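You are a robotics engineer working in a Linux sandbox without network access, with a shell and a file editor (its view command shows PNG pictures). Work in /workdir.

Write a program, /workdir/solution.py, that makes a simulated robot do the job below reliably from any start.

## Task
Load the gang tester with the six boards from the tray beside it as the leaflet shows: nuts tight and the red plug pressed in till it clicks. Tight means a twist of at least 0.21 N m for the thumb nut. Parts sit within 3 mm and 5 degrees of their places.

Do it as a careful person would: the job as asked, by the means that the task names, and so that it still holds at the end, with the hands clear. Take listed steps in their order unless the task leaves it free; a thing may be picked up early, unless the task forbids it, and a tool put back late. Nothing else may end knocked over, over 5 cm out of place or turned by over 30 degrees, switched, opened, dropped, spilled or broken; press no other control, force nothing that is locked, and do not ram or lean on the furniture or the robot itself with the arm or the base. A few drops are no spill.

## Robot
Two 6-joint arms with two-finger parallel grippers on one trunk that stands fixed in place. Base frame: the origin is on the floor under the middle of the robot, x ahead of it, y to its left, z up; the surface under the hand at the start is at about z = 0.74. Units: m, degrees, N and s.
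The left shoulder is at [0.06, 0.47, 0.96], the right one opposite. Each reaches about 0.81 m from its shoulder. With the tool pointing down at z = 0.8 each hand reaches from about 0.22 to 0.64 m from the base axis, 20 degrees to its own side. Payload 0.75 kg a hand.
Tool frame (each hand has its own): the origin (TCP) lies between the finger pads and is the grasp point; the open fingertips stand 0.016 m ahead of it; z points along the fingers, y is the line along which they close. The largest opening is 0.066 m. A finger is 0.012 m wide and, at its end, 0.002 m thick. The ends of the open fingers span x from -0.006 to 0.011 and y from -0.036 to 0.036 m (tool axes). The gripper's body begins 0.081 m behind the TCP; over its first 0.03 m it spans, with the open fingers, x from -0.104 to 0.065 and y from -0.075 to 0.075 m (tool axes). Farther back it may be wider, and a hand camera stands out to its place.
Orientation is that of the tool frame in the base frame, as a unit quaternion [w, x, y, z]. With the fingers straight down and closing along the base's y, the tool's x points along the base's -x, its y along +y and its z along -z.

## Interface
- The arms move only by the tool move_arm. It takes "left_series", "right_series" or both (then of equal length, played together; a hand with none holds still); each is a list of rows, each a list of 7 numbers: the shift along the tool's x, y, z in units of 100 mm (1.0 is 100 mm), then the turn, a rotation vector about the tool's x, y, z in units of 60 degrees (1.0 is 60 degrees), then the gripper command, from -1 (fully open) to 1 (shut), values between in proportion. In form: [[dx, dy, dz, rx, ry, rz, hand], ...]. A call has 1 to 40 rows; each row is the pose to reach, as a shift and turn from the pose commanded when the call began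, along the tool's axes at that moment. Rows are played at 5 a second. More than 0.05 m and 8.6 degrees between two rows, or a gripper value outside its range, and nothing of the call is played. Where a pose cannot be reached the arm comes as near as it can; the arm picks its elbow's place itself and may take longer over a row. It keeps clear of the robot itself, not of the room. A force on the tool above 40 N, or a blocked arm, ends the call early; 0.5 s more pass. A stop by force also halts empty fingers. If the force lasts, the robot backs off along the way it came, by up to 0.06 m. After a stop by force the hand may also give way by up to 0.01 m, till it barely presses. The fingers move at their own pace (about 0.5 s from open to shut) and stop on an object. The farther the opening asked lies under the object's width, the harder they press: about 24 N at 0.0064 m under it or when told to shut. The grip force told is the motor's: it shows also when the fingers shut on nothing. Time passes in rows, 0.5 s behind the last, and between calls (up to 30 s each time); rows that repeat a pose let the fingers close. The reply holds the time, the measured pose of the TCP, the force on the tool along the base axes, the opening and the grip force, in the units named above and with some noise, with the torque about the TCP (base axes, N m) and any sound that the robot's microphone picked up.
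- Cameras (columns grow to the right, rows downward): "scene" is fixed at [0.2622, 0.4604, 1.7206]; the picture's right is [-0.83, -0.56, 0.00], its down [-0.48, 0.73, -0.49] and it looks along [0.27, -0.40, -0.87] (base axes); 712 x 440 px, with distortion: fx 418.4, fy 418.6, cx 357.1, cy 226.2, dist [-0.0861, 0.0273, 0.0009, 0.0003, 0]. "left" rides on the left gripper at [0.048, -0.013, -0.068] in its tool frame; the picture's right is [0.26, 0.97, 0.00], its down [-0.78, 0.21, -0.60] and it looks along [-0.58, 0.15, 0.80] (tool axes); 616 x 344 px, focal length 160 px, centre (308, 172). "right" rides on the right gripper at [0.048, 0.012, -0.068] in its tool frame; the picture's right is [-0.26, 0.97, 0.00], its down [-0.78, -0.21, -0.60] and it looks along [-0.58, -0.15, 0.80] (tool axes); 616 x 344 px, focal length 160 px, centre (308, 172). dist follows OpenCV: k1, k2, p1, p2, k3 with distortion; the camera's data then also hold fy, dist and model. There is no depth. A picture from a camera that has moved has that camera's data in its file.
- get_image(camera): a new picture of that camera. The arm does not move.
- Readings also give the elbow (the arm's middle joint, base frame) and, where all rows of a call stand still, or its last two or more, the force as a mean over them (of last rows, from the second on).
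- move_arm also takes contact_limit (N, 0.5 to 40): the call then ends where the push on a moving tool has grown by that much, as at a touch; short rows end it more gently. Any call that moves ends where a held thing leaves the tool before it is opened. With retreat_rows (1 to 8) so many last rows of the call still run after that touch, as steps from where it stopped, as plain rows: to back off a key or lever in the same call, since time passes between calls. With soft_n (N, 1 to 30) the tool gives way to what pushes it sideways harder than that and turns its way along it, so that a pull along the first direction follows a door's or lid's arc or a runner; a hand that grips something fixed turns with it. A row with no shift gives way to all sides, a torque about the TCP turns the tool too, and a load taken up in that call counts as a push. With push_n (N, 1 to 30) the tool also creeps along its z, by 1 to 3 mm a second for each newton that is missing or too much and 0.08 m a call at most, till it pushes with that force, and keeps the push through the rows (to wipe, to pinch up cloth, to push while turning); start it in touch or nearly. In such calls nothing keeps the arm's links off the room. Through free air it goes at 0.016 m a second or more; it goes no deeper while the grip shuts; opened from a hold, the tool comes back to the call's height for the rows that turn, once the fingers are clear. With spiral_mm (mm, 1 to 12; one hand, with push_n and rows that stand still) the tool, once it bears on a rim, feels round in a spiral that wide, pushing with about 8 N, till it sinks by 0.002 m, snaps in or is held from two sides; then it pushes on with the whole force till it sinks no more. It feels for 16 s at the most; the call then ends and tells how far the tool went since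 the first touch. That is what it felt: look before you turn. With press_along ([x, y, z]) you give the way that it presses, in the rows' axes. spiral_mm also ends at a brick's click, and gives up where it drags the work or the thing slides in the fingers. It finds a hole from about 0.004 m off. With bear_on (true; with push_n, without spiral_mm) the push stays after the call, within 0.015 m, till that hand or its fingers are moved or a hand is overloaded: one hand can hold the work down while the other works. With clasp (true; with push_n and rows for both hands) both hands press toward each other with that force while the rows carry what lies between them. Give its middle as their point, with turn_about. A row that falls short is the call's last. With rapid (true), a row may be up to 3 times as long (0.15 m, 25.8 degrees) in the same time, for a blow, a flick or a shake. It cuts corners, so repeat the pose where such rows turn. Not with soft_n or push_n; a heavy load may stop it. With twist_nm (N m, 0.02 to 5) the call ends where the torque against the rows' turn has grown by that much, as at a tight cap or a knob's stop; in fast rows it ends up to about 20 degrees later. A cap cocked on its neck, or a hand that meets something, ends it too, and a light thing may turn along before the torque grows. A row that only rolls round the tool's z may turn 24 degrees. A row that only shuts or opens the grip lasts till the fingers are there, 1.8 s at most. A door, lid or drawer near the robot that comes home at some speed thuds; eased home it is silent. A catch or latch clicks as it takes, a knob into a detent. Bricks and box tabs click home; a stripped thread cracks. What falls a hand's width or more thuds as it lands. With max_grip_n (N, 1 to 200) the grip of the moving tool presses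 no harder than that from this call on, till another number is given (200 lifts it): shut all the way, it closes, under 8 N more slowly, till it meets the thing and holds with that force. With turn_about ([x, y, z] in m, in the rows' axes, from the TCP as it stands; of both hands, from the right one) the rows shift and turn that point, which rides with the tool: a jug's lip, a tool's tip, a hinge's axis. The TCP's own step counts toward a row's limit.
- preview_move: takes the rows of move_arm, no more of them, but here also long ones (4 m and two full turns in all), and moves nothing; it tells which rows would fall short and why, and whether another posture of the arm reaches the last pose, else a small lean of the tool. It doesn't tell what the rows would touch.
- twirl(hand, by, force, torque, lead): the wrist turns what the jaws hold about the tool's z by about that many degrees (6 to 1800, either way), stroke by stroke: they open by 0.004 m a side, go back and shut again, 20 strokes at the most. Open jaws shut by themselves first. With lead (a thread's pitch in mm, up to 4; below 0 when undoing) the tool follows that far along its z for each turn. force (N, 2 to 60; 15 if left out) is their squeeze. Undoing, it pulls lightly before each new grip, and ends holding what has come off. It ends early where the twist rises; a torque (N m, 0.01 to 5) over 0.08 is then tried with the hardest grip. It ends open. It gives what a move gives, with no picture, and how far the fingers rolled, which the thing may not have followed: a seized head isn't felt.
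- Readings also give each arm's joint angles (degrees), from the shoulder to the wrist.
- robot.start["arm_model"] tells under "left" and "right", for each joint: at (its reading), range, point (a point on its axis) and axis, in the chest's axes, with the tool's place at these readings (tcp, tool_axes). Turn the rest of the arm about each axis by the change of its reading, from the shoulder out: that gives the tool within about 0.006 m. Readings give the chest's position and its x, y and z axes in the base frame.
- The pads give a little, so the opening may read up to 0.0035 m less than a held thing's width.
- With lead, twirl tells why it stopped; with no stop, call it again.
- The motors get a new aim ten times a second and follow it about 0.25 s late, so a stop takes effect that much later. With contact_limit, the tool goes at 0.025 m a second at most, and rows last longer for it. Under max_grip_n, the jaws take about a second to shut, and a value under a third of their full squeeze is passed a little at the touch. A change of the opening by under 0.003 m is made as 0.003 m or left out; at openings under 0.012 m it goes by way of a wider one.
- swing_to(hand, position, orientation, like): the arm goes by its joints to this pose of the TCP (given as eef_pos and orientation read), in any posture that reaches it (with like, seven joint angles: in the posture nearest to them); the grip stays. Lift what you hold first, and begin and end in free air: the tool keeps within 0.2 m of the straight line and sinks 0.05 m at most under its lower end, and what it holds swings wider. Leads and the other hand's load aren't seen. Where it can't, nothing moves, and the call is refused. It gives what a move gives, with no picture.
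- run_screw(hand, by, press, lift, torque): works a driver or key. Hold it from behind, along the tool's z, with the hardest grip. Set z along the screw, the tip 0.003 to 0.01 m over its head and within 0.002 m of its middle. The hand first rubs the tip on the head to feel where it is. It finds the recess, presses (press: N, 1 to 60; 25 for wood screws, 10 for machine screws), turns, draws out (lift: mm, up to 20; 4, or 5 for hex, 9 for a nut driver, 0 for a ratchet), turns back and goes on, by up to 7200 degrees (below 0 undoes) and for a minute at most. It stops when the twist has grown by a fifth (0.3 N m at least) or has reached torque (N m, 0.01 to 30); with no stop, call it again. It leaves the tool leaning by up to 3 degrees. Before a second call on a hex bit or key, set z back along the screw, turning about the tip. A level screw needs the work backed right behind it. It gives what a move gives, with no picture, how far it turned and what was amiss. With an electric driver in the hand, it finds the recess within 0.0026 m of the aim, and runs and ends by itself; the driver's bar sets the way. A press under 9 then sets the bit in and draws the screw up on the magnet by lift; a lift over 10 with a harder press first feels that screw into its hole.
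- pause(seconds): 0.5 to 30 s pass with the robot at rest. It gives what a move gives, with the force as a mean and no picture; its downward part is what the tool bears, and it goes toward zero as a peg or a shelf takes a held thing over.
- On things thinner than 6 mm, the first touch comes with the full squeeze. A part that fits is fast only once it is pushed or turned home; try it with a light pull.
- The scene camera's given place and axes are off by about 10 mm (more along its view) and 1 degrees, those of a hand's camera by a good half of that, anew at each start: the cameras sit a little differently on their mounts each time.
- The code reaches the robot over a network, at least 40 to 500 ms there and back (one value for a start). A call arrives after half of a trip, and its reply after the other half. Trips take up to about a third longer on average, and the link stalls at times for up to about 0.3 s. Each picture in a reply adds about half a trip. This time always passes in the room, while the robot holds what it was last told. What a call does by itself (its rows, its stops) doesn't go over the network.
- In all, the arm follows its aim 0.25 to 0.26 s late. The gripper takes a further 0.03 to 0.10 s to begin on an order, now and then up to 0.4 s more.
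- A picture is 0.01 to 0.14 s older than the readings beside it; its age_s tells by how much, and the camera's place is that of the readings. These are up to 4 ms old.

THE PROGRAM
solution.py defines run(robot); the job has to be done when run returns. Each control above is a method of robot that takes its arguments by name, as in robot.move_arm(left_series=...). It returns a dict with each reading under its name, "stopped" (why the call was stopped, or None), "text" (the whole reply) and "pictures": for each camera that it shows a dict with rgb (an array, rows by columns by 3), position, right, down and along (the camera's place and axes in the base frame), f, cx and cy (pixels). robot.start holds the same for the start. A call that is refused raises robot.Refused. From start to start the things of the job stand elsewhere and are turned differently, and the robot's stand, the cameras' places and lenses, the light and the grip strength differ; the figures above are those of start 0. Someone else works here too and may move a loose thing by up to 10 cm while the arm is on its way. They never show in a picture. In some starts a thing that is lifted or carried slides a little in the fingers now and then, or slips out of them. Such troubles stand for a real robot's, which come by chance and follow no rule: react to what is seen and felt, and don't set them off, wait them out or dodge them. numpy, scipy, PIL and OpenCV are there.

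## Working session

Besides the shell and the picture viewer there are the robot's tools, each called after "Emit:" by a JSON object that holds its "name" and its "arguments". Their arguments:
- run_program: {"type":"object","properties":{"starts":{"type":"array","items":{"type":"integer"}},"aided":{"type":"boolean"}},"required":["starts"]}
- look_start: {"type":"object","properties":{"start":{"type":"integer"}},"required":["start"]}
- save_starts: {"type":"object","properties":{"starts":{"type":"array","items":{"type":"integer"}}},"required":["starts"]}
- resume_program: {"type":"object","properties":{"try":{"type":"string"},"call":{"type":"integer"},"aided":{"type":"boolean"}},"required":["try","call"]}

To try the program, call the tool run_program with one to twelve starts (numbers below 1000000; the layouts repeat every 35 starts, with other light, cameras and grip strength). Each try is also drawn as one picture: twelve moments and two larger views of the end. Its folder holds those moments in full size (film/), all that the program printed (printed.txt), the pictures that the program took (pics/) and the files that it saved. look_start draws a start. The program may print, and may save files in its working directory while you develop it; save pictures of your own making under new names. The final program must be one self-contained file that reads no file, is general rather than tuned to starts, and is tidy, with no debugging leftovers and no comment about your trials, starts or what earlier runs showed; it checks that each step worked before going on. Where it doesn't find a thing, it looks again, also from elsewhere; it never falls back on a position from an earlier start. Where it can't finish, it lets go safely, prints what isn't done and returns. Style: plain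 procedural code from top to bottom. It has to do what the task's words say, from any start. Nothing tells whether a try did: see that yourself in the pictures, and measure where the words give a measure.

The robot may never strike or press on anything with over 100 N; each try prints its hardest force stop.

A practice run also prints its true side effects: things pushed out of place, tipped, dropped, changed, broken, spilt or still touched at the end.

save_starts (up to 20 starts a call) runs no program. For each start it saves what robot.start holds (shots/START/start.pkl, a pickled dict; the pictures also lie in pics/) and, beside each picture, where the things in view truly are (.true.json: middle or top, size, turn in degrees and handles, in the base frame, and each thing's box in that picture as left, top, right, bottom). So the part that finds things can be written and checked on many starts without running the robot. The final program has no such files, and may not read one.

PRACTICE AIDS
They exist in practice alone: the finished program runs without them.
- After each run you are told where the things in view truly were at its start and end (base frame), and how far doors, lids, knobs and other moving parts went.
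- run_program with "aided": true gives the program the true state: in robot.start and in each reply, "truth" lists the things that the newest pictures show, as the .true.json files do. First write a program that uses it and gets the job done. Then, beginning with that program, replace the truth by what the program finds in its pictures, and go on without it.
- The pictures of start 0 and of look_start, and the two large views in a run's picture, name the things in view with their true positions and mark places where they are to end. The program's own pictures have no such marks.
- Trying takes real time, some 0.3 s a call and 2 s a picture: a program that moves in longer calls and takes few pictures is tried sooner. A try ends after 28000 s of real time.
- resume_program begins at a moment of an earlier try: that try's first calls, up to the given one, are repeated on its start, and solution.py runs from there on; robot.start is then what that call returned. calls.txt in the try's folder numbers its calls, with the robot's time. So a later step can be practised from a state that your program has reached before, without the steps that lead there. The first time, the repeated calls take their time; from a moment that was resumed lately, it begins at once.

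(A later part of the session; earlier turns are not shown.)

```bash
cd /workdir; cat src/p1.py src/p2.py src/p3.py
```

```text
"""Loads the gang tester: boards, probe heads, clamp bars, thumb nuts and the interlock plug.

Things are found by fitting solid models to the edges in the hand cameras' pictures. Poses are 4 x 4
matrices in the tester's frame: origin on the table under the middle stud, axes as the robot's base.
"""
from contextlib import suppress
from itertools import product
from types import SimpleNamespace as Record

import cv2
import numpy as np
from scipy.spatial import ConvexHull
from scipy.spatial.transform import Rotation


# ---------------------------------------------------------------- geometry

def rx(a):
    c, s = np.cos(np.radians(a)), np.sin(np.radians(a))
    return np.array([[1, 0, 0], [0, c, -s], [0, s, c]])


def ry(a):
    c, s = np.cos(np.radians(a)), np.sin(np.radians(a))
    return np.array([[c, 0, s], [0, 1, 0], [-s, 0, c]])


def rz(a):
    c, s = np.cos(np.radians(a)), np.sin(np.radians(a))
    return np.array([[c, -s, 0], [s, c, 0], [0, 0, 1]])


def frame(p=(0, 0, 0), R=np.eye(3)):
    T = np.eye(4)
    T[:3, :3], T[:3, 3] = R, p
    return T


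def inv(T):
    return frame(-T[:3, :3].T @ T[:3, 3], T[:3, :3].T)


def apply(T, p):
    return np.asarray(p) @ T[..., :3, :3].swapaxes(-1, -2) + (T[..., None, :3, 3] if T.ndim > 2 else T[:3, 3])


def nudge(x):
    """The pose for a shift (m) and a rotation vector (degrees)."""
    return frame(x[:3], Rotation.from_rotvec(x[3:], degrees=True).as_matrix())


def between(A, B):
    """The shift and rotation vector that lead from A to B, in A's axes."""
    D = inv(A) @ B
    return np.r_[D[:3, 3], Rotation.from_matrix(D[:3, :3]).as_rotvec(degrees=True)]


def raised(T, height):
    return frame([0, 0, height]) @ T


def heading(T):
    return np.degrees(np.arctan2(T[1, 0], T[0, 0]))


def unit(v):
    return v / (np.linalg.norm(v, axis=-1, keepdims=True) + 1e-12)


def tool_pose(p, yaw=0, pitch=0, roll=0):
    """A hand at p that points down, leaning its fingers by pitch toward the direction yaw."""
    return frame(p, rz(yaw) @ ry(180 - pitch) @ rz(roll))


# ---------------------------------------------------------------- the arms' kinematics, in the base frame

UPPER, FOREARM, HAND, BEND = 0.30594, 0.3, 0.1997, 11.31


def shoulder(side):
    return np.array([0.06, -0.47 * side, 0.96])


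def forward(side, q):
    A = rz(side * q[0])
    B = A @ ry(q[1] + q[2])
    R = B @ rz(side * q[3]) @ ry(q[4]) @ rz(side * q[5])
    return frame(shoulder(side) + UPPER * (A @ ry(q[1] + BEND))[:, 2] + FOREARM * B[:, 2] + HAND * R[:, 2], R)


def inverse(side, T):
    """Joint angles for a tool pose, elbow up. Out of reach, the elbow comes out straight."""
    w = T[:3, 3] - HAND * T[:3, 2] - shoulder(side)
    bend = np.arccos(np.clip((w @ w - UPPER ** 2 - FOREARM ** 2) / (2 * UPPER * FOREARM), -1, 1))
    rise = np.arctan2(np.hypot(w[0], w[1]), w[2]) - np.arctan2(FOREARM * np.sin(bend), UPPER + FOREARM * np.cos(bend))
    waist = np.arctan2(w[1], w[0])
    M = (rz(np.degrees(waist)) @ ry(np.degrees(rise + bend))).T @ T[:3, :3]
    q = [side * waist, rise, bend, side * np.arctan2(M[1, 2], M[0, 2]), np.arccos(np.clip(M[2, 2], -1, 1)),
         side * np.arctan2(M[2, 1], -M[2, 0])]
    return np.degrees(q) + [0, -BEND, BEND, 0, 0, 0]


def levers(side, q):
    """How far the upper arm, the forearm and the hand stick out, and the hand's pull on the wrist's first two joints."""
    A = rz(side * q[0])
    B = A @ ry(q[1] + q[2])
    C = B @ rz(side * q[3])
    hand = (C @ ry(q[4]))[:, 2]
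    return np.array([np.sin(np.radians(q[1] + BEND)), B[:, 2] @ A[:, 0], hand @ A[:, 0],
                     side * (hand[0] * B[1, 2] - hand[1] * B[0, 2]), hand[0] * C[1, 1] - hand[1] * C[0, 1]])


# ---------------------------------------------------------------- solid models, given in mm

WHITE, GREY, STEEL, CASE = (206, 228, 224), (160, 178, 172), (148, 170, 168), (160, 180, 170)
PLATE, PAD, PANEL, FOAM, DARK = (40, 44, 47), (62, 69, 76), (100, 112, 113), (53, 60, 66), (49, 55, 54)
TEAL, GREEN, MOSS, BROWN, GOLD = (110, 165, 170), (163, 188, 153), (105, 132, 98), (120, 82, 55), (205, 175, 90)
BLUE, RED, BLACK, RIM = (82, 136, 220), (200, 75, 68), (22, 25, 25), (70, 82, 89)
COLUMN, BAR_TOP = 0.082, 0.0882


def hull(points, colour, edges=True):
    return np.array(points, float) / 1000, np.array(colour, float), edges


def box(x0, x1, y0, y1, z0, z1, colour, edges=True):
    return hull(list(product((x0, x1), (y0, y1), (z0, z1))), colour, edges)


def prism(corners, z0, z1, colour, edges=True):
    return hull([(x, y, z) for x, y in corners for z in (z0, z1)], colour, edges)


def circle(x, y, r, n=16):
    return [(x + r * np.cos(a), y + r * np.sin(a)) for a in np.arange(n) * 2 * np.pi / n]


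def rounded(x, y, a, b, r):
    return [(x + s * (a - r + r * np.cos(u)), y + t * (b - r + r * np.sin(u)))
            for u in np.linspace(0, np.pi / 2, 5) for s, t in product((-1, 1), (-1, 1))]


def spot(corners, z, colour):
    return prism(corners, z - 0.3, z + 0.05, colour)


def moved(solids, T):
    return [(apply(T, p), colour, edges) for p, colour, edges in solids]


def build(solids, step):
    """A body of convex solids: their planes, and samples along the edges that show in pictures."""
    planes, samples = [], []
    for s, (p, _, edges) in enumerate(solids):
        h = ConvexHull(p)
        n = h.equations[:, :3]
        face = (n @ n.T > 0.9995).argmax(1)
        planes.append(h.equations[np.unique(face)])
        for i, k in product(range(len(n)), range(3)):
            j = h.neighbors[i, k]
            if i < j and face[i] != face[j]:
                a, b = p[np.delete(h.simplices[i], k)]
                count = max(1, round(np.linalg.norm(b - a) / step))
                samples += [(s, edges, *(a + (b - a) * (m + 0.5) / count), *(b - a), *n[i], *n[j]) for m in range(count)]
    samples, most = np.array(samples), max(map(len, planes))
    shown = samples[samples[:, 1] > 0]
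    centre = np.array([(p.min(0) + p.max(0)) / 2 for p, _, _ in solids])
    corners = np.vstack([p for p, _, _ in solids])
    return Record(planes=np.array([np.pad(q, ((0, most - len(q)), (0, 0)), 'edge') for q in planes]), centre=centre,
                  radius=np.array([np.linalg.norm(s[0] - c, axis=1).max() for s, c in zip(solids, centre)]),
                  colour=np.array([s[1] for s in solids]), corners=corners, size=np.linalg.norm(corners, axis=1).max(),
                  bounds=(corners.min(0), corners.max(0)),
                  skin=np.vstack([corners, samples[::int(0.003 / step) + 1, 2:5]]), solid=shown[:, 0].astype(int),
                  point=shown[:, 2:5], tangent=unit(shown[:, 5:8]), n1=shown[:, 8:11], n2=shown[:, 11:14])


def tester_solids():
    nest = [box(5.9, 23.1, -23.9, 23.9, 46, 55.5, GREY), box(27.2, 104.9, -21.9, 21.9, 46, 51.8, PAD),
            box(23.2, 40.2, 28.7, 33.9, 46, 55.3, WHITE), box(23.2, 40.2, -33.9, -28.7, 46, 55.3, WHITE),
            box(108.8, 114, -33.9, 33.9, 46, 55.3, WHITE), box(90, 114, 28.7, 33.9, 46, 55.3, WHITE),
            box(76.8, 114, -33.9, -11.7, 46, 55.3, WHITE)]
    nest += [prism(circle(14.6, y, 1.8, 6), 55, 67.5, STEEL, False) for y in (-13, 13)]
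    solids = [box(-123.6, 123.6, -128.4, 125.5, 38.3, 46, PLATE), box(-123.6, 123.6, -169.6, -128.4, 38.3, 45.6, PANEL),
              box(-123.6, 123.6, -169.6, 125.5, 0, 38.3, CASE, False)]
    for y in (COLUMN, 0, -COLUMN):
        solids += moved(nest, frame([0, y, 0])) + moved(nest, frame([0, y, 0], rz(180)))
        solids += moved([prism(circle(0, 0, 3.6, 8), 46, 78, PANEL, False), prism(circle(0, 0, 4.1, 12), 78, 102.5, STEEL)],
                        frame([0, y, 0]))
    solids += [box(-76.8, -42.8, y, y + 2.3, 45, 55.9, BLACK) for y in (-160.9, -139)]
    solids += [box(-76, -43, -160, -137, 45, 46, BLACK, False)]
    solids += [box(x - 11, x + 11, -186, 142, 0, 2, DARK, False) for x in (-100, 100)]
    solids += [prism(circle(x, -149.5, 6, 8), 45, 48, lamp, False) for x, lamp in ((56, RED), (82, GREEN))]
    return solids + [box(x, x + 2.3, -160.9, -136.7, 45, 55.9, BLACK) for x in (-76.8, -45.1)]


def board_solids():
    wide = [(-42, -25), (-39, -28), (10.1, -28), (10.1, 28), (-39, 28), (-42, 25)]
    narrow = [(10.1, -11), (39, -11), (42, -8), (42, 25), (39, 28), (10.1, 28)]
    return [prism(wide, -0.3, 1.6, GREEN), prism(wide, -0.35, -0.2, MOSS, False), box(-39.7, 9, -26.9, 26.9, -3, -0.3, DARK),
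            prism(narrow, -0.3, 1.6, GREEN), prism(narrow, -0.35, -0.2, MOSS, False), box(13, 39.7, -8.7, 26.9, -3, -0.3, DARK),
            prism(rounded(26.9, 8.5, 12.2, 17.5, 10.6), 1.6, 6.3, DARK), spot(rounded(26.9, 8.5, 8.1, 13.4, 7.6), 6.3, (170, 190, 160)),
            box(-1.7, 10.4, -27.2, -13.3, 1.6, 6.6, DARK), box(-19.9, -12, 8, 16, 1.6, 2, DARK),
            box(-29.2, -24.8, -11, -5, 1.6, 2, DARK), box(0.2, 3.9, 16.6, 21.5, 1.6, 2, DARK)]


def head_solids():
    solids = [box(-25, -11.6, -21.9, 21.9, 0.3, 18.7, BROWN), box(-11.6, 25, -21.9, 21.9, 3.9, 18.7, BROWN)]
    for s in (-1, 1):
        solids.append(hull([(x, s * y, z) for x in (-7.7, 23.6) for y, z in ((12.7, 18), (16.5, 18), (14.2, 23), (16.5, 23))], BROWN))
        solids.append(prism(circle(-18.4, s * 13, 2.2, 12), 0.25, 18.75, BLACK))
        solids += [spot(circle(-2.8 + 8.5 * i, s * y, 1.5, 8), 18.7, GOLD) for i in range(4) for y in (3.9, 19.5)]
    return solids


def tray_solids():
    solids = [box(-66, 65, -125, 125, 0, 22, FOAM, False)]
    for width, low, colour in ((4, 0, FOAM), (10, 55, RIM)):
        solids += [box(-119.5 - width, 119.5 + width, s * 125, s * (125 + width), low, 62, colour) for s in (-1, 1)]
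        solids += [box(s * 119.5, s * (119.5 + width), -125 - width, 125 + width, low, 62, colour) for s in (-1, 1)]
    for x0, x1 in ((-120, -66), (-39, 39), (65, 120)):
        solids.append(box(x0, x1, -125, 125, 0, 32, FOAM, False))
        solids += [box(x0, x1, y0, y1, 30, 39, FOAM, False) for y0, y1 in ((-125, -105), (-43, -31), (31, 43), (105, 125))]
    return solids


def finger_solids(s):
    def cut(x, z, thickness):
        return [(x, s * 0.1 * (16 - z), z), (x, s * (0.1 * (16 - z) + thickness), z)]
    return [hull(cut(-0.44, 16, 1.9) + cut(9.44, 16, 1.9) + cut(20.2, -38, 20.4) + cut(-19.7, -38, 20.4), DARK),
            hull(cut(21, -37, 21) + cut(-20, -37, 21) + cut(-26.5, -57, 24) + cut(30.5, -48, 24) + cut(31.5, -60, 24)
                 + cut(-20.5, -85, 24) + cut(19.5, -85, 24), DARK, False),
            hull(cut(13, -10, 12.5) + cut(-9, -10, 12.5) + cut(19, -37, 25) + cut(-19, -37, 25) + cut(-20, -70, 29) + cut(20, -70, 29),
                 DARK, False)]


TESTER = build(tester_solids(), 0.0025)
TABLE = build([box(-340, 330, -700, 700, -20, 0, TEAL, False)], 1)
FINGERS = {s: build(finger_solids(s), 0.001) for s in (-1, 1)}
PALM = build([box(-36, 32, -76, 76, -112, -78, DARK), box(-34, 34, -34, 34, -235, -112, DARK),
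              hull([(x, y, z) for x, z in ((30, -84), (48, -70), (61, -74), (68, -87), (55, -97)) for y in (-24, 24)], DARK),
              hull([(x, y, z) for x, z in ((-36, -116), (-97, -95), (-112, -126), (-76, -149)) for y in (-25, 25)], DARK)], 0.008)
BODY = dict(
    board=build(board_solids(), 0.0012),
    head=build(head_solids(), 0.0012),
    bar=build([box(-50, 50, -12, 12, 0, 11.8, BLUE), spot(circle(0, 0, 4.6), 11.8, (12, 25, 60))], 0.0012),
    nut=build([prism(circle(0, 0, 14.25, 20), 4, 15, DARK), prism(circle(0, 0, 11.2), 0, 4, DARK),
               spot(circle(0, 0, 6.1), 15, GOLD), spot(circle(0, 0, 4), 15.05, BLACK), spot(circle(0, 0, 4), 0.25, BLACK)], 0.0012),
    plug=build([hull([(x, y, 23.4 + s * z) for z, r in ((8.7, 2), (9.7, 1.73), (10.43, 1), (10.7, 0)) for s in (-1, 1)
                      for x, y in rounded(0, 0, 13.5 + r, 8.4 + r, r)], RED), box(-13.6, 13.6, -9, 9, 0, 13.5, RED)], 0.001),
    tray=build(tray_solids(), 0.004),
    leaflet=build([hull([(x, y, z) for x, z in ((0, 0), (160, 0), (153, 266)) for y in (-215, 215)], WHITE)], 0.004),
    stand=build([box(-300, 205, -650, 650, 700, 840, DARK, False)], 1))
POCKETS = [frame([x, y, 0]) for x in (-0.052, 0.052) for y in (-0.0737, 0, 0.0737)]


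def fingers(T, gap):
    return [(FINGERS[s], T @ frame([0, s * gap / 2, 0])) for s in (-1, 1)]


def beyond(body, p):
    """How far points in a body's frame lie outside the box round it."""
    return np.maximum(body.bounds[0] - p, p - body.bounds[1]).max(1)


def depth_in(p, body, limit):
    """How near any of the points in its frame comes to a body, at most limit; below zero inside it."""
    p = p[beyond(body, p) < limit]
    if not len(p):
        return limit
    i, s = np.nonzero((p * p).sum(1)[:, None] - 2 * p @ body.centre.T + (body.centre ** 2).sum(1) < (body.radius + limit) ** 2)
    return (np.einsum('nfk,nk->nf', body.planes[s, :, :3], p[i]) + body.planes[s, :, 3]).max(1).min(initial=limit)


def clearance(movers, scene, limit):
    """The least distance between two lists of placed bodies, at most limit."""
    for a, A in movers:
        points = apply(A, a.skin)
        low, high = points.min(0), points.max(0)
        gaps = [np.maximum(low - B[:3, 3], B[:3, 3] - high).max() - b.size for b, B in scene]
        for b, B in (pair for pair, gap in zip(scene, gaps) if gap < limit):
            p = (points - B[:3, 3]) @ B[:3, :3]
            if beyond(b, p).min() < limit + 0.004:
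                limit = min(depth_in(p, b, limit), depth_in(apply(inv(A) @ B, b.skin), a, limit))
            if limit < 0:
                return limit
    return limit


# ---------------------------------------------------------------- fitting bodies to pictures

def pixel(view, p):
    return view.f * p[..., :2] / np.maximum(p[..., 2:], 1e-3) + view.centre


def rays(view, uv):
    return unit(np.c_[(np.asarray(uv, float) - view.centre) / view.f, np.ones(len(uv))])


def inside(view, uv, margin=2):
    h, w = view.rgb.shape[:2]
    return (uv[..., 0] > margin) & (uv[..., 0] < w - 1 - margin) & (uv[..., 1] > margin) & (uv[..., 1] < h - 1 - margin)


def sample(image, uv):
    flat = uv.reshape(-1, 2).astype(np.float32)
    grid = np.pad(flat, ((0, -len(flat) % 256 + 256), (0, 0))).reshape(-1, 256, 2)
    out = cv2.remap(image, grid, None, cv2.INTER_LINEAR, borderMode=cv2.BORDER_REPLICATE)
    return out.reshape(grid.shape[0] * 256, -1)[:len(flat)].reshape(*uv.shape[:-1], *image.shape[2:])


def cast(view, scene, uv):
    """What each pixel's ray meets first: distance, body, solid and shaded colour."""
    sight = rays(view, uv)
    middle = unit(sight.sum(0))
    spread = np.arccos(np.clip((sight @ middle).min(initial=1), -1, 1))
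    depth, owner, solid = np.full(len(uv), 9.0), np.full(len(uv), -1), np.full(len(uv), -1)
    colour = np.zeros((len(uv), 3))
    for k, (body, T) in enumerate(scene):
        local = inv(T) @ view.pose
        eye = local[:3, 3]
        c = (body.centre - eye) @ local[:3, :3]
        far = np.linalg.norm(c, axis=1)
        near = np.flatnonzero((far < body.radius) | (np.arccos(np.clip(c @ middle / far, -1, 1))
                                                     < spread + np.arcsin(np.minimum(body.radius / far, 1))))
        r, s = np.nonzero(far[near] ** 2 - np.maximum(sight @ c[near].T, 0) ** 2 < body.radius[near] ** 2)
        if not len(r):
            continue
        s, planes = near[s], body.planes
        rate = np.einsum('nfk,nk->nf', planes[s, :, :3], sight[r] @ local[:3, :3].T) + 1e-12
        t = -(planes[..., :3] @ eye + planes[..., 3])[s] / rate
        entering = np.where(rate < 0, t, -9)
        face, first = entering.argmax(1), entering.max(1)
        hit = np.flatnonzero((first > 0) & (first < np.where(rate > 0, t, 9).min(1)) & (first < depth[r]))
        hit = hit[np.argsort(-first[hit])]
        r, s = r[hit], s[hit]
        depth[r], owner[r], solid[r] = first[hit], k, s
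        colour[r] = body.colour[s] * (0.72 + 0.28 * planes[s, face[hit], :3] @ T[2, :3])[:, None]
    return depth, owner, solid, colour


def outline(view, body, T, others, backdrop=None, most=1000):
    """The visible edge samples of a body, each with the step in colour that is expected across it."""
    to_camera = inv(view.pose) @ T
    sight = inv(to_camera)[:3, 3] - body.point
    front1, front2 = (body.n1 * sight).sum(1) > 0, (body.n2 * sight).sum(1) > 0
    sharp = (body.n1 * body.n2).sum(1) < 0.8
    p = apply(to_camera, body.point)
    uv = pixel(view, p)
    keep = np.flatnonzero(((front1 != front2) | (front1 & sharp)) & (p[:, 2] > 0.015) & inside(view, uv))
    keep = keep[np.linspace(0, len(keep) - 1, min(len(keep), 2 * most)).astype(int)]
    p, uv = p[keep], uv[keep]
    normal = unit(pixel(view, p + 1e-4 * body.tangent[keep] @ to_camera[:3, :3].T) - uv) @ [[0, 1], [-1, 0]]
    found = cast(view, [(body, T)] + others, np.vstack([uv + k * normal for k in (-0.6, 0.6, -1.6, 1.6)]))
    depth, owner, solid, colour = (np.stack(np.split(a, 4)) for a in found)
    distance = np.linalg.norm(p, axis=1)
    own = (owner == 0) & (solid == body.solid[keep])
    intricate = np.array([False] + [other is not TABLE and other is not BODY['tray'] for other, _ in others] + [False])
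    hidden = (depth < distance + np.where(intricate[owner], 0.007, -0.008)) & ~own
    if backdrop is not None:
        colour[owner < 0], owner[owner < 0] = backdrop, 0
    step = colour[3] - colour[2]
    good = ((own & (depth > distance - 0.006))[:2].any(0) & ~hidden.any(0) & (owner >= 0).all(0)
            & (np.linalg.norm(step, axis=1) > 30) & ((step * (colour[1] - colour[0])).sum(1) > 0.3 * (step * step).sum(1)))
    return Record(point=body.point[keep[good]], uv=uv[good], normal=normal[good], step=step[good])


def measure(view, edges, span):
    """Where each edge sample truly lies along its normal, and how clearly it shows."""
    k = np.arange(-span - 2, span + 3)
    line = edges.uv[:, None] + k[:, None] * edges.normal[:, None]
    side = (edges.normal @ [[0, 1], [-1, 0]])[:, None]
    profile = np.einsum('nkc,nc->nk', sum(sample(view.rgb, line + a * side) for a in (-1, 0, 1)) / 3, unit(edges.step))
    g = (profile[:, 2:] - profile[:, :-2]) / np.linalg.norm(edges.step, axis=1)[:, None]
    peak = (g[:, 1:-1] >= g[:, 2:]) & (g[:, 1:-1] > g[:, :-2])
    merit = np.clip(g[:, 1:-1], 0, 0.7) * peak * np.exp(-0.5 * (k[2:-2] / (span + 0.5)) ** 2)
    i, n = merit.argmax(1) + 1, np.arange(len(g))
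    a, b, c = g[n, i - 1], g[n, i], g[n, i + 1]
    shift = k[i + 1] + np.clip((c - a) / np.maximum(4 * b - 2 * a - 2 * c, 1e-6), -0.5, 0.5)
    return edges.uv + shift[:, None] * edges.normal, np.clip((merit.max(1) - 0.1) / 0.3, 0, 1)


def fit(view, body, T, others, sigma, spans=(5, 3, 2), prior=None, backdrop=None):
    """Slide a body, held to a prior pose by sigma, till its edges lie on those of the picture.

    Gives the pose, the share of its edge samples that were found, their count, and the information in them.
    """
    prior, stiff = T if prior is None else prior, 1 / np.square(sigma)
    for span in spans:
        edges = outline(view, body, T, others, backdrop)
        if len(edges.uv) < 12:
            return Record(pose=T, share=0.0, count=0, info=np.zeros((6, 6)))
        target, clear = measure(view, edges, span)
        for scale in span * np.array([1, 0.6, 0.4, 0.3]):
            to_camera = inv(view.pose) @ T
            p = apply(to_camera, edges.point)
            miss = ((pixel(view, p) - target) * edges.normal).sum(1)
            pull = np.c_[edges.normal, -(edges.normal * p[:, :2]).sum(1) / p[:, 2]] * view.f / p[:, 2:] @ to_camera[:3, :3]
            J = np.c_[pull, np.radians(np.cross(edges.point, pull))]
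            weight = clear / (1 + (miss / scale) ** 2) ** 2
            info = J.T @ (J * weight[:, None])
            T = T @ nudge(-np.linalg.solve(info + np.diag(stiff), J.T @ (weight * miss) + stiff * between(prior, T)))
    return Record(pose=T, share=np.mean((clear > 0.2) & (np.abs(miss) < 1)), count=len(miss), info=info)


def search(view, body, T, others, poses, blur=1.5, backdrop=None):
    """How well the body's edges, as they show at T, agree with the picture at each of many poses near it."""
    edges = outline(view, body, T, others, backdrop, most=300)
    if len(edges.uv) < 12:
        return np.zeros(len(poses))
    if blur not in view.slopes:
        soft = cv2.GaussianBlur(view.rgb, (0, 0), blur)
        view.slopes[blur] = [cv2.Sobel(soft, -1, dx, 1 - dx, scale=blur * 0.3) for dx in (1, 0)]
    want = edges.step / (edges.step ** 2).sum(1)[:, None]
    merits = []
    for some in np.array_split(np.asarray(poses), len(poses) // 300 + 1):
        uv = pixel(view, apply(inv(view.pose) @ some, edges.point))
        g = sum((sample(slope, uv) * want).sum(2) * n for slope, n in zip(view.slopes[blur], edges.normal.T))
        merits.append((np.clip(g, -0.2, 0.6) * inside(view, uv)).mean(1))
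    return np.concatenate(merits)
```

```bash
cd /workdir; cat src/p4.py src/p5.py
```

```text
# ---------------------------------------------------------------- where a hand truly is

# An arm's errors: joint offsets, sag, gains, the base against the tester, the fingers against the wrist.
ERROR = np.r_[[2.5] * 6, 0, 0.5, 0.5, 0.5, 0.5, 0, [0.015] * 6, 0.03, 0.03, 0.008, 0.7, 0.7, 3, [0.0015] * 3, [0.5] * 3]
DRIFT = np.r_[[0.1, 0.12, 0.15, 0.2, 0.2, 0.2], np.zeros(24)]
OPEN = build([solid for s in (-1, 1) for solid in moved(finger_solids(s)[:2], frame([0, 0.033 * s, 0]))], 0.001)
TABLE_TOP = 0.74
FIXED = [(TESTER, np.eye(4)), (TABLE, np.eye(4))]


def slack(arm, q, error):
    upper, fore, _, twist, tilt = levers(arm.side, q)
    return error[:6] + error[6:12] * [0, upper + fore, fore, twist, tilt, 0] + error[12:18] * (q - [35, 40, 60, 0, 60, 0])


def locate(arm, q=None, error=None):
    """The true pose of the fingers at these readings of the joints."""
    q, error = arm.q if q is None else q, arm.error if error is None else error
    return nudge(error[18:24]) @ arm.base @ forward(arm.side, q + slack(arm, q, error)) @ nudge(error[24:])


def joints(arm, T):
    """The readings at which the fingers truly have this pose."""
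    q = inverse(arm.side, inv(nudge(arm.error[18:24]) @ arm.base) @ T @ inv(nudge(arm.error[24:])))
    return q - slack(arm, q - arm.error[:6], arm.error)


def snap(arm):
    """A picture from the hand's camera, its colours evened out by those of the table."""
    picture = arm.robot.get_image(camera=arm.name)['pictures'][arm.name]
    rgb = picture['rgb'].astype(np.float32)
    r, g, b = rgb.transpose(2, 0, 1)
    table = (g > 1.2 * r) & (b > 1.2 * r) & (np.abs(b - 1.03 * g) < 0.2 * g) & (g > 60)
    if table.sum() > 5000:
        arm.balance = (TEAL / np.median(rgb[table], 0)).astype(np.float32)
    axes = Rotation.from_matrix(np.transpose([picture['right'], picture['down'], picture['along']])).as_matrix()
    return Record(rgb=rgb * arm.balance, f=picture['f'], centre=np.array([picture['cx'], picture['cy']]) - 0.5, slopes={},
                  q=arm.q, gap=arm.gap, pose=inv(forward(arm.side, arm.q)) @ frame(picture['position'], axes))


def find_fingers(view):
    """Fit the open fingers to a picture whose pose is the camera's given place on the hand."""
    T, backdrop = np.eye(4), (150, 170, 170)
    for step, blur in ((0.004, 3), (0.0015, 1.5)):
        poses = [frame(step * np.array(d)) @ T for d in product(range(-4, 5), repeat=3)]
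        T = poses[search(view, OPEN, T, [], poses, blur, backdrop).argmax()]
    found = fit(view, OPEN, T, [], [0.01] * 3 + [0.15] * 3, (4, 3, 2, 2), np.eye(4), backdrop)
    return found.share, inv(found.pose) @ view.pose


def find_tester(arm, views):
    """Search the table for the tester, and refer the arm to it."""
    steps = np.arange(-0.048, 0.05, 0.008)
    shifts = np.array([frame([x, y, 0], rz(a)) for x, y, a in product(steps, steps, range(-20, 21, 5))])
    for view in views:
        T = forward(arm.side, view.q)
        view.pose, hand, tries = T @ arm.eye, fingers(T, view.gap), []
        for x, y in product(np.arange(0.4, 0.75, 0.1), np.arange(-0.3, 0.35, 0.1)):
            S = frame([x, y, TABLE_TOP])
            merit = search(view, TESTER, S, hand + [(TABLE, S)], S @ shifts, 2.5)
            tries.append((merit.max(), S @ shifts[merit.argmax()]))
        for _, S in sorted(tries, key=lambda t: -t[0])[:4]:
            found = fit(view, TESTER, S, hand + [(TABLE, S)], [0.02] * 3 + [4] * 3, (6, 5, 4, 3, 2, 2))
            if found.share > 0.6 and found.count > 350:
                arm.base = inv(frame([*found.pose[:2, 3], TABLE_TOP], rz(heading(found.pose))))
                return True
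    return False


def learn(arm, view, things=()):
    """Place the picture by the tester in it, and correct the arm's errors by that. Tells whether the tester showed."""
    T = locate(arm, view.q)
    view.pose = T @ arm.eye
    others = [(TABLE, np.eye(4))] + fingers(T, view.gap) + list(things)
    H = np.transpose([between(np.eye(4), T @ inv(locate(arm, view.q, arm.error + d))) for d in 1e-4 * np.eye(len(ERROR))]) / 1e-4
    arm.doubt += np.diag((DRIFT * min(1, 0.2 + np.abs(view.q - arm.seen_at).max() / 30)) ** 2)
    arm.seen_at = view.q
    spread = H @ arm.doubt @ H.T
    starts = [np.eye(4)]
    if np.trace(spread[3:, 3:]) > 1:
        poses = np.array([nudge(x) for x in np.random.default_rng(0).multivariate_normal(np.zeros(6), spread, 4000)])
        starts = poses[np.argsort(-search(view, TESTER, np.eye(4), others, poses, 2.5))[:5]]
    found = max((fit(view, TESTER, S, others, [0.02] * 3 + [4] * 3, (5, 3, 2, 2)) for S in starts), key=lambda f: f.share)
    if found.share < (0.5 if found.count > 350 else 0.68) or found.count < 180:
        return False
    noise = np.linalg.inv(found.info * 150 / found.count + np.diag([1e2] * 3 + [1e-3] * 3))
    gain = arm.doubt @ H.T @ np.linalg.inv(spread + noise)
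    arm.error = arm.error + gain @ between(np.eye(4), found.pose)
    arm.doubt = arm.doubt - gain @ H @ arm.doubt
    view.pose = locate(arm, view.q) @ arm.eye
    return True


# ---------------------------------------------------------------- finding things

# For each kind: the turn after which it looks the same, its patch's size, the edge samples that must show.
LOOKS = dict(board=(360, 0.02, 200), head=(360, 0.014, 180), bar=(180, 0.016, 180), nut=(10, 0.009, 70), plug=(180, 0.009, 60))
NUMBER = dict(board=6, head=6, bar=3, nut=3, plug=1)
LYING = [(0.01, 0.01, 0.002), (0.4, 0.4, 10)]
UPRIGHT = np.cos(np.radians(4))
IN_TRAY, ON_TABLE = 0.036, dict(board=0.0035, head=0, bar=0, nut=0, plug=0)


def fixture(kind, pose):
    return Record(kind=kind, state='fixed', merit=1, view=None, pose=pose)


def placed(things, without=None):
    return [(BODY[t.kind], t.pose) for t in things if t is not without and t.state != 'held']


def apart(A, B):
    return np.linalg.norm(A[:2, 3] - B[:2, 3])


def level(T):
    return frame(T[:3, 3], rz(heading(T)))


def resting(T):
    return level(T) if T[2, 2] > UPRIGHT else T


def lowest(kind, T):
    return apply(T, BODY[kind].corners)[:, 2].min()


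def leeway(T):
    """How far a thing that stays on its level may be off this pose, along its own axes."""
    return np.sqrt(np.square(LYING) @ np.square(T[:3, :3])).ravel()


def coloured(kind, rgb):
    r, g, b = np.moveaxis(rgb, -1, 0)
    return dict(board=(g > 1.1 * b) & (g > 1.04 * r) & (g > 110) & (r > 0.75 * g), head=(r > 1.08 * g) & (g > 0.55 * r) & (g > 1.1 * b),
                bar=(b > 1.3 * g) & (b > 2 * r), nut=(g < 105) & (r > 0.75 * g) & (r < 1.03 * g) & (b > 0.88 * g) & (b < 1.2 * g), plug=(r > 1.25 * g) & (r - g > 3.5 * (g - b)))[kind]


def patches(view, kind, floor, scene):
    """Points on a level where the picture has a patch of a thing's colour and size that the scene doesn't explain."""
    step, top = LOOKS[kind][1] / 4, 0.8 * BODY[kind].corners[:, 2].max()
    grid = np.stack(np.meshgrid(np.arange(-0.35, 0.26, step), np.arange(-0.62, 0.58, step), [floor + top]), -1)[:, :, 0]
    p = apply(inv(view.pose), grid)
    uv = pixel(view, p)
    match = coloured(kind, sample(view.rgb, uv)) & inside(view, uv) & (p[..., 2] > 0.02)
    if match.any():
        match[match] = cast(view, scene, uv[match])[0] > np.linalg.norm(p[match], axis=1) + 0.001
    match = match.astype(np.float32)
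    merit = cv2.GaussianBlur(match, (0, 0), 4) - cv2.GaussianBlur(match, (0, 0), 9)
    peak = (merit >= cv2.dilate(merit, np.ones((9, 9)))) & (merit > 0.09)
    return (grid[peak] - [0, 0, top])[np.argsort(-merit[peak])[:10]]


def slid_to_fit(view, kind, T, scene, along, across):
    """The merit and the pose of the best of some shifts and small turns of a thing on its level."""
    step = LOOKS[kind][1] / 5
    moves = [frame([x * step, y * step, 0], rz(a)) for x, y, a in product(range(-along, along + 1), range(-across, across + 1), (-5, 0, 5))]
    poses = level(T) @ moves @ inv(level(T)) @ T
    merit = search(view, BODY[kind], T, scene, poses, 1.3)
    return merit.max(), poses[merit.argmax()]


def recognise(view, kind, T, scene):
    """The best fit of a thing near a pose, however it is turned about the upright."""
    (turn, _, least), ranges = LOOKS[kind], dict(bar=(11, 4), plug=(8, 8)).get(kind, (4, 4))
    tries = [slid_to_fit(view, kind, frame(T[:3, 3], rz(yaw)), scene, *ranges) for yaw in range(0, turn, 15)]
    tries = [fit(view, BODY[kind], S, scene, leeway(S), (3, 2, 2)) for _, S in sorted(tries, key=lambda t: -t[0])[:4]]
    return max(tries, key=lambda f: f.share * min(f.count, least))


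def convincing(kind, found):
    return found.share > 0.68 and found.count >= LOOKS[kind][2]


def refit(view, thing, scene):
    """The best fit of a thing near its known pose; an upright head is tried both ways round."""
    starts = [thing.pose] + [thing.pose @ frame(R=rz(180))] * (thing.kind == 'head' and thing.state == 'loose')
    starts += [slid_to_fit(view, thing.kind, T, scene, 4, 4)[1] for T in starts]
    return max((fit(view, BODY[thing.kind], T, scene, leeway(T)) for T in starts), key=lambda f: f.share * min(f.count, LOOKS[thing.kind][2]))


def loose(things, kind):
    return [t for t in things if t.kind == kind and t.state in ('loose', 'fallen')]


def lost(things, kind):
    return sum(t.kind == kind and t.merit > 0 for t in things) < NUMBER[kind]


def update(things, view, kind, thorough=False):
    """Bring the upright things of a kind up to date from a picture: refit the known, drop the gone, add the missing.

    A head, a nut or a plug looks much the same when it is overturned, so one picture never makes them sure.
    """
    known, (_, size, least) = [t for t in loose(things, kind) if t.state == 'loose'], LOOKS[kind]
    rest = FIXED + view.hand + placed(t for t in things if t.kind != kind or t.state != 'loose')
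    fits = [refit(view, thing, rest + placed(known, thing)) for thing in known]
    for thing, found in zip(known, fits):
        if found.count >= least and found.share < 0.5:
            thing.merit = 0
    taken = [f.pose for f in fits if f.share > 0.8]
    explained = rest + [(BODY[kind], T) for T in taken]
    floors = [ON_TABLE[kind]] + [IN_TRAY] * (kind == 'board') if thorough or lost(things, kind) else []
    for p in [p for floor in floors for p in patches(view, kind, floor, explained)]:
        if not any(apart(T, frame(p)) < size for T in taken) and depth_in(p[None], TESTER, size) == size:
            fits.append(recognise(view, kind, frame(p), rest + placed(t for t in known if apart(t.pose, frame(p)) > 2 * size)))
            taken += [fits[-1].pose] * int(fits[-1].share > 0.85)
    for found in sorted((f for f in fits if convincing(kind, f)), key=lambda f: -f.share * min(f.count, 2 * least)):
        sight = unit(found.pose[:3, 3] - view.pose[:3, 3])
        near = [t for t in loose(things, kind) if beyond(BODY[kind], apply(inv(t.pose), [found.pose[:3, 3]])) < 0.6 * size
                or np.linalg.norm(np.cross(t.pose[:3, 3] - view.pose[:3, 3], sight)) < size]
        if not near:
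            near.append(Record(kind=kind, state='loose', merit=0, view=None, sure=False))
            things += near
        merit = found.share ** 3 * found.count / np.linalg.norm(found.pose[:3, 3] - view.pose[:3, 3])
        if near[0].state == 'loose' and near[0].view is not view and merit > 0.4 * near[0].merit:
            near[0].pose, near[0].merit, near[0].view = found.pose, merit, view
            near[0].sure |= found.share > 0.82 and kind in ('board', 'bar')
    things[:] = [t for t in things if t.merit > 0]
    if kind == 'board':
        update_tray(things, view)


def update_tray(things, view):
    """Put the tray where its pockets hold the boards that lie at its height, and its rim fits the picture."""
    boards = [t for t in loose(things, 'board') if abs(t.pose[2, 3] - IN_TRAY) < 0.008 and t.state == 'loose']
    fresh = sorted((t for t in boards if t.view is view), key=lambda t: -t.merit)[:2]
    if fresh:
        before = [t.pose for t in things if t.kind == 'tray']
        poses = [raised(level(t.pose), -IN_TRAY) @ inv(pocket) for t, pocket in product(fresh, POCKETS)] + before
        merit = [sum(apart(P @ pocket, t.pose) < 0.01 for pocket, t in product(POCKETS, boards))
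                 + search(view, BODY['tray'], P, FIXED + view.hand, [P], 2.5)[0] + 0.2 * any(apart(P, B) < 0.01 for B in before)
                 for P in poses]
        things[:] = [t for t in things if t.kind != 'tray']
        things.append(fixture('tray', poses[np.argmax(merit)]))


def find_leaflet(view):
    """The pose of the leaflet that stands behind the tester."""
    body, scene, T = BODY['leaflet'], FIXED + view.hand, frame([0.18, 0, 0])
    poses = [frame([x, y, 0], rz(a)) for x, y, a in product(np.arange(0.12, 0.3, 0.005), np.arange(-0.2, 0.2, 0.008), range(-14, 15, 2))]
    return fit(view, body, poses[search(view, body, T, scene, poses, 2.5).argmax()], scene, [0.01, 0.01, 0.0002, 0.1, 0.1, 3])


def astray(thing, things):
    """Whether a thing is not stored as it should be: upright, a board in a pocket of the tray, the others on the table."""
    pockets = [t.pose @ pocket for t in things if t.kind == 'tray' for pocket in POCKETS]
    stored = any(apart(P, thing.pose) < 0.008 for P in pockets) if thing.kind == 'board' else thing.pose[2, 3] < 0.012
    return thing.pose[2, 2] < UPRIGHT or not stored
```

```bash
cd /workdir; cat src/p5f.py src/p6.py
```

```text
# ---------------------------------------------------------------- finding things that have fallen

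FACES = {kind: [np.eye(3)] + others for kind, others in dict(
    board=[rx(180)], head=[rx(180), rx(90), rx(-90), ry(90), ry(-90)], bar=[rx(90)],
    nut=[rx(180), rx(90)], plug=[rx(180), rx(90), ry(90)]).items()}


def surface(kind):
    """Points spread evenly over a thing, about its middle, with their outward normals, their areas and which of its tints they have."""
    body, step, parts = BODY[kind], LOOKS[kind][1] / 3, []
    grid = np.stack(np.meshgrid(*(np.arange(a - step / 2 + 1e-4, b + step, step) for a, b in zip(*body.bounds))), -1).reshape(-1, 3)
    for planes, colour in zip(body.planes, body.colour):
        for plane in np.unique(planes, axis=0):
            height = grid @ plane[:3] + plane[3]
            p = (grid - np.outer(height, plane[:3]))[np.abs(height) < step / 2]
            outside = (np.einsum('sfk,nk->nsf', body.planes[..., :3], p + 1e-5 * plane[:3]) + body.planes[..., 3]).max(2).min(1) > 0
            p = p[outside & ((p @ planes[:, :3].T + planes[:, 3]).max(1, initial=-1) < 1e-6)]
            parts.append(np.c_[p, np.tile([*plane[:3], kind == 'board' and colour[1] < 100], (len(p), 1))])
    parts = np.vstack(parts).astype(np.float32)
    return Record(point=parts[:, :3] - np.mean(body.bounds, 0).astype(np.float32), normal=parts[:, 3:6], tint=parts[:, 6] > 0, area=step ** 2)


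SURFACE = {kind: surface(kind) for kind in LOOKS}


def middle(kind):
    return frame(np.mean(BODY[kind].bounds, 0))


def compare(view, kind, scene):
    """Map a picture at half size, for each tint of a thing: 1 where it shows and the scene doesn't account for it,
    -1 where the scene shows instead, 0 where there is no telling."""
    rgb = cv2.pyrDown(view.rgb)
    uv = 2 * np.indices(rgb.shape[1::-1]).T.reshape(-1, 2)
    depth, owner, _, colour = (a.reshape(*rgb.shape[:2], *a.shape[1:]) for a in cast(view, scene, uv))
    light = rgb.mean(2) / (colour.mean(2) + 1)
    unknown = np.array([body is BODY['leaflet'] or body is BODY['stand'] for body, _ in scene] + [True])[owner]
    bare, maps = unknown | (np.linalg.norm(unit(rgb) - unit(colour), axis=2) < 0.11), []
    for tint in (kind, 'nut' if kind == 'board' else kind):
        expected = unknown | coloured(tint, colour) | coloured(tint, colour * light[..., None]) & (light > 0.5)
        maps.append(np.where(coloured(tint, rgb), ~expected, -1.0 * bare))
    view.odd, view.depth = np.dstack(maps).astype(np.float32), depth.astype(np.float32)


def odd_blobs(view, kind):
    """Where patches lie that are about as wide and large as a thing, the likeliest first."""
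    odd, size = ((view.odd.max(2) > 0) & (view.depth < 0.45)).astype(np.uint8), LOOKS[kind][1]
    odd = cv2.medianBlur(cv2.drawContours(odd, cv2.findContours(odd, cv2.RETR_EXTERNAL, cv2.CHAIN_APPROX_SIMPLE)[0], -1, 1, cv2.FILLED), 3)
    width, (count, label) = cv2.distanceTransform(odd, cv2.DIST_L2, 5), cv2.connectedComponents(odd)
    blobs = []
    for patch in (label == k for k in range(1, count)):
        far = np.median(view.depth[patch]) - 0.01
        scale = 2 * far / view.f / size
        merit = min(1, (width[patch].max() - 0.5) * scale) - max(0, np.log(patch.sum() * scale ** 2 / 25))
        blobs.append((merit, apply(view.pose, far * rays(view, [2 * np.average(np.argwhere(patch), 0, width[patch])[::-1]])[0])))
    return [p for merit, p in sorted(blobs, key=lambda blob: -blob[0]) if merit > 0.4]


def cover(views, kind, poses):
    """For poses of a thing's middle: the area over which the pictures agree with it, less that over which they don't,
    and the whole area that would show."""
    skin, agreed, shown = SURFACE[kind], 0, 0
    for view in views:
        to_camera = (inv(view.pose) @ poses).astype(np.float32)
        p = apply(to_camera, skin.point)
        uv, far = pixel(view, p) / 2, np.sqrt(np.einsum('pnk,pnk->pn', p, p))
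        facing = np.maximum(-np.einsum('pnk,pnk->pn', skin.normal @ to_camera[:, :3, :3].swapaxes(1, 2), p), 0)
        weight = facing / far ** 3 * (far < sample(view.depth, uv) + 0.004) * inside(view, 2 * uv) * skin.area
        odd = sample(view.odd, uv)
        agreed, shown = agreed + (weight * np.where(skin.tint, odd[..., 1], odd[..., 0])).sum(1), shown + weight.sum(1)
    return agreed, shown


def relief(scene, p):
    """A map of the scene's heights round a point, in steps of 2 mm, once with their edges pared off and once widened."""
    above = Record(pose=frame([p[0] - 0.1, p[1] + 0.1, 8], rx(180)), f=4000, centre=0)
    height = np.maximum(8 - cast(above, scene, np.indices((100, 100)).T.reshape(-1, 2))[0], 0).reshape(100, 100).astype(np.float32)
    return Record(corner=above.pose[:2, 3], height=np.dstack([cv2.erode(height, np.ones((3, 3))), cv2.dilate(height, np.ones((3, 3)))]))


def lower(ground, kind, poses):
    """Bring poses of a thing's middle to a height at which it rests on the ground. Gives how far each is from having support all round."""
    p = apply(poses.astype(np.float32), SURFACE[kind].point)
    sunk = sample(ground.height, (p[..., :2] - ground.corner) * [500, -500]) - p[..., 2:]
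    lift = np.clip(0, *sunk.max(1).T)
    poses[:, 2, 3] += lift
    reach = (p[..., :2] - poses[:, None, :2, 3]) @ np.transpose(circle(0, 0, 1, 6)) - 6 * np.maximum(lift[:, None] - sunk[..., 1], 0)[..., None]
    return np.maximum(-reach.max(1).min(1), 0)


def jostle(views, ground, kind, poses):
    """The best pose of a thing's middle that ever smaller random steps find from groups of poses. Lying flat and firmly counts."""
    size, full = LOOKS[kind][1], cover(views, kind, poses[:, 0])[1].mean() + 1e-9
    for keep, step in zip((6, 5, 4, 3, 3, 2, 2, 2, 1, 1), (1, 1, 0.8, 0.6, 0.5, 0.4, 0.3, 0.2, 0.1, 0)):
        tries = poses.reshape(-1, 4, 4)
        merit = -lower(ground, kind, tries) / (2 * size) - 0.15 * np.arccos(np.abs(tries[:, 2, :3]).max(1).clip(0, 1))
        merit = (merit + cover(views, kind, tries)[0] / full).reshape(len(poses), -1)
        best = np.argsort(-merit.max(1))[:keep]
        poses = np.repeat(poses[best, merit[best].argmax(1)][:, None], 30, 1)
        steps = np.random.normal(size=(keep, 30, 6)) * np.linspace(0, 1.3 * step, 30)[:, None]
        steps[:, ::2, 2:5] = 0
        poses[..., :3, 3] += 0.5 * size * steps[..., :3]
        poses[..., :3, :3] = Rotation.from_rotvec(13 * steps[..., 3:].reshape(-1, 3), degrees=True).as_matrix().reshape(keep, 30, 3, 3) @ poses[..., :3, :3]
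    return poses[0, 0]


def any_pose(views, kind, p, scene):
    """The likeliest poses of a thing near a point, one for each side that it may lie on and each quarter turn."""
    grid = p + np.stack(np.meshgrid(*[np.arange(-0.045, 0.046, 0.003)] * 3), -1).reshape(-1, 3)
    glow, size = np.exp(-((grid - p) ** 2).sum(1) / 0.06 ** 2), LOOKS[kind][1]
    for view in views:
        soft = cv2.GaussianBlur(np.maximum(view.odd.max(2), 0), (0, 0), size * view.f / 2 / np.linalg.norm(p - view.pose[:3, 3]))
        glow *= 0.1 + sample(soft, pixel(view, apply(inv(view.pose), grid)) / 2)
    centre, poses = grid[glow.argmax()], []
    ground = relief(scene, centre)
    for face, quarter in product(FACES[kind], range(0, 360, 90)):
        tries = [[frame(np.random.normal(centre, size / 4), nudge(np.r_[0, 0, 0, np.random.normal(0, lean, 2), 0])[:3, :3] @ rz(yaw + k) @ face)
                  for k in range(30)] for yaw, lean in product(range(quarter, quarter + 90, 30), (0, 20))]
        poses.append(jostle(views, ground, kind, np.array(tries)))
    return [T @ inv(middle(kind)) for T in poses]


def agreement(views, kind, T):
    agreed, shown = cover(views, kind, (T @ middle(kind))[None])
    return agreed[0] / (shown[0] + 1e-9)


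def polish(views, kind, T, scene):
    """A pose drawn toward the edges in several pictures, and the share of them that was found."""
    fits = [fit(view, BODY[kind], T, scene + view.hand, [0.002] * 3 + [3] * 3, (4, 2)) for view in views]
    weights = [f.share ** 3 * f.count + 1e-9 for f in fits]
    return T @ nudge(np.average([between(T, f.pose) for f in fits], 0, weights)), np.average([f.share for f in fits], 0, [f.count + 1 for f in fits])


def identify(views, kind, near, scene):
    """How a thing lies that several pictures show near a pose, or None if they show no such thing."""
    for view in views:
        compare(view, kind, scene + view.hand)
    poses = [near] + any_pose(views, kind, apply(near, middle(kind)[:3, 3]), scene)
    for keep in (5, 2, 1):
        tries = [polish(views, kind, T, scene) for T in poses]
        agreed, shown = cover(views, kind, np.array([T for T, _ in tries]) @ middle(kind))
        merit = [share for _, share in tries] + agreed / (shown[agreed.argmax()] + 1e-9) / 2
        poses = [tries[k][0] for k in np.argsort(-merit)[:keep]]
    return poses[0] if merit.max() > 0.75 and agreed[merit.argmax()] > 0 else None


def follow(things, view, thing):
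    """Bring a fallen thing up to date from a close picture, if that shows it."""
    scene = FIXED + view.hand + placed(things, thing)
    compare(view, thing.kind, scene)
    found, before = refit(view, thing, scene), agreement([view], thing.kind, thing.pose)
    after = agreement([view], thing.kind, found.pose)
    if found.share > 0.7 or found.share > 0.45 and after > max(0, before - 0.1):
        thing.pose, thing.view = found.pose, view
    elif before > 0.1:
        thing.view = view


# ---------------------------------------------------------------- moving an arm

LOWEST, HIGHEST = np.array([-100, -60, 20, -120, 12, -171]), np.array([100, 71, 165, 120, 122, 171])

STIFFNESS = np.array([4.6, 4.6, 13.6, 1.5, 2.7, 1.5])


class Trouble(Exception):
    """A step that didn't work."""


def lag(side, q, sense, push=0):
    """How far the joints trail their command: by gravity, by friction against the way they last moved, by a push down."""
    upper, fore, hand, twist, tilt = levers(side, q)
    sag = [0, 0.891 * upper + 0.963 * fore + 0.118 * hand - 0.3, 0.159 + 0.254 * fore + 0.046 * hand, 0.374 * twist, 0.206 * tilt, 0]
    outer = FOREARM * fore + HAND * hand
    give = np.array([0, UPPER * upper + outer, outer, HAND * twist, HAND * tilt, 0]) / STIFFNESS
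    return sag - push * give - sense * [0.05, 0.288 + 0.41 * upper + 0.27 * fore, 0.33, 0.13, 0.155, 0.146]


def note(arm, reply):
    turn = Rotation.from_quat(np.roll(reply[arm.name + '_orientation'], -1))
    arm.q = inverse(arm.side, frame(reply[arm.name + '_eef_pos'], turn.as_matrix()))
    arm.gap, arm.force = reply[arm.name + '_finger_gap'], np.array(reply[arm.name + '_ft_force'])
    arm.heard += str(reply.get('heard') or '')


def anchor(arm):
    """Command the arm to just where it is, so that it presses on nothing and its command is known."""
    arm.goal, arm.sense = arm.q, np.zeros(6)
    q = arm.q - lag(arm.side, arm.q, arm.sense)
    arm.aim = forward(arm.side, q)
    turn = np.roll(Rotation.from_matrix(arm.aim[:3, :3]).as_quat(), 1)
    with suppress(arm.robot.Refused):
        note(arm, arm.robot.swing_to(hand=arm.name, position=arm.aim[:3, 3].tolist(), orientation=turn.tolist(),
                                     like=np.insert(q, 2, 0).tolist()))


def send(arm, aims, **options):
    """Have the arm take these poses. A stop or a refusal is a trouble."""
    for start in range(0, len(aims), 40):
        some = aims[start:start + 40]
        rows = [[*(between(arm.aim, aim) / [0.1, 0.1, 0.1, 60, 60, 60]).tolist(), arm.grip] for aim in some]
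        try:
            reply = arm.robot.move_arm(**{arm.name + '_series': rows}, **options)
        except arm.robot.Refused as refusal:
            anchor(arm)
            raise Trouble(refusal)
        note(arm, reply)
        arm.aim = some[-1]
        if reply['stopped'] or 'out of reach' in reply['text']:
            anchor(arm)
        if reply['stopped']:
            raise Trouble(reply['stopped'])


def play(arm, path, step=0.035, touching=False, push=0, **options):
    """Lead the joints along a path with their lag made up for, in rows of about the given length.

    Where the hand is touching, its command stays as it is, and it may push down with so many newtons.
    """
    aims, aim = [arm.aim], arm.aim
    for q, load in zip(path, np.broadcast_to(push, len(path))):
        arm.sense = np.where(np.abs(q - arm.goal) > [0.03, 0.06, 0.1, 0.15, 0.15, 0.15], np.sign(q - arm.goal), arm.sense)
        for p in np.linspace(arm.goal, q, int(np.abs(q - arm.goal).max() / max(0.2, 12 * step)) + 2):
            before, aim = aim, forward(arm.side, p - lag(arm.side, p, arm.sense, load))
            d = between(aims[-1], aim)
            if before is not aims[-1] and (np.linalg.norm(d[:3]) > step or np.linalg.norm(d[3:]) > min(8, 300 * step)):
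                aims.append(before)
        arm.goal = q
    send(arm, aims[1:] + [aim, aim], **options)
    if not touching:
        arm.goal = arm.q


def within_reach(arm, T, elbow=LOWEST[2] + 2):
    """The joints for a pose; where that would stretch the elbow too far, the hand leans outward."""
    for _ in range(50):
        q = joints(arm, T)
        if q[2] > elbow:
            break
        outward = T[:3, 3] - apply(arm.base, shoulder(arm.side))
        T = frame(T[:3, 3], Rotation.from_rotvec(0.006 * unit(np.cross(T[:3, 2], outward))).as_matrix() @ T[:3, :3])
    return q


def straight(arm, A, B, elbow=LOWEST[2] + 2):
    d = between(A, B)
    count = int(max(np.linalg.norm(d[:3]) / 0.015, np.linalg.norm(d[3:]) / 8)) + 1
    return [within_reach(arm, A @ nudge(d * (k + 1) / count), elbow) for k in range(count)]


def upward(arm, q, height):
    """The way straight up from a posture, without stretching the arm much farther."""
    A = locate(arm, q)
    return [q] + straight(arm, A, raised(A, height), np.clip(q[2] - 1, LOWEST[2] + 2, 40))


def slide(arm, T, step=0.012, touching=False):
    play(arm, straight(arm, locate(arm, arm.goal), T), step, touching)


def ease(arm):
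    """Take any push off the hand."""
    arm.goal, arm.sense = arm.q, np.zeros(6)
    play(arm, [arm.q])


def set_fingers(arm, gap):
    """Open to a gap, or shut with 0, while the arm holds still."""
    arm.grip = float(np.clip(1 - gap / 0.033, -1, 1))
    send(arm, [arm.aim] * 2)


def hand_bodies(arm, T):
    return [(PALM, T)] + fingers(T, arm.gap) + ([(BODY[arm.load.kind], T @ arm.held)] if arm.load else [])


def obstacles(things, without=None):
    return FIXED + placed(things, without)


def travel(arm, things, q):
    """Go to a posture: up, across and down, no higher than it takes to clear everything."""
    anchor(arm)
    start, end, scene = locate(arm)[2, 3], locate(arm, q)[2, 3], obstacles(things)
    best = Record(room=-1)
    for height in np.arange(max(start, end), 0.32, 0.02).tolist() or [end]:
        rise, fall = upward(arm, arm.q, height - start), upward(arm, q, height - end)[::-1]
        room = 0.02
        for p in np.linspace(rise[-1], fall[0], int(np.abs((rise[-1] - fall[0]) * [1, 1, 1, 0.3, 0.3, 0.2]).max() / 1.2) + 3):
            room = clearance(hand_bodies(arm, locate(arm, p)), scene, room) if room > best.room else room
        if room > best.room:
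            best = Record(room=room, path=rise + fall)
        if room > 0.0199:
            break
    if best.room < 0.003:
        raise Trouble('no free way for the arm')
    play(arm, best.path)
```

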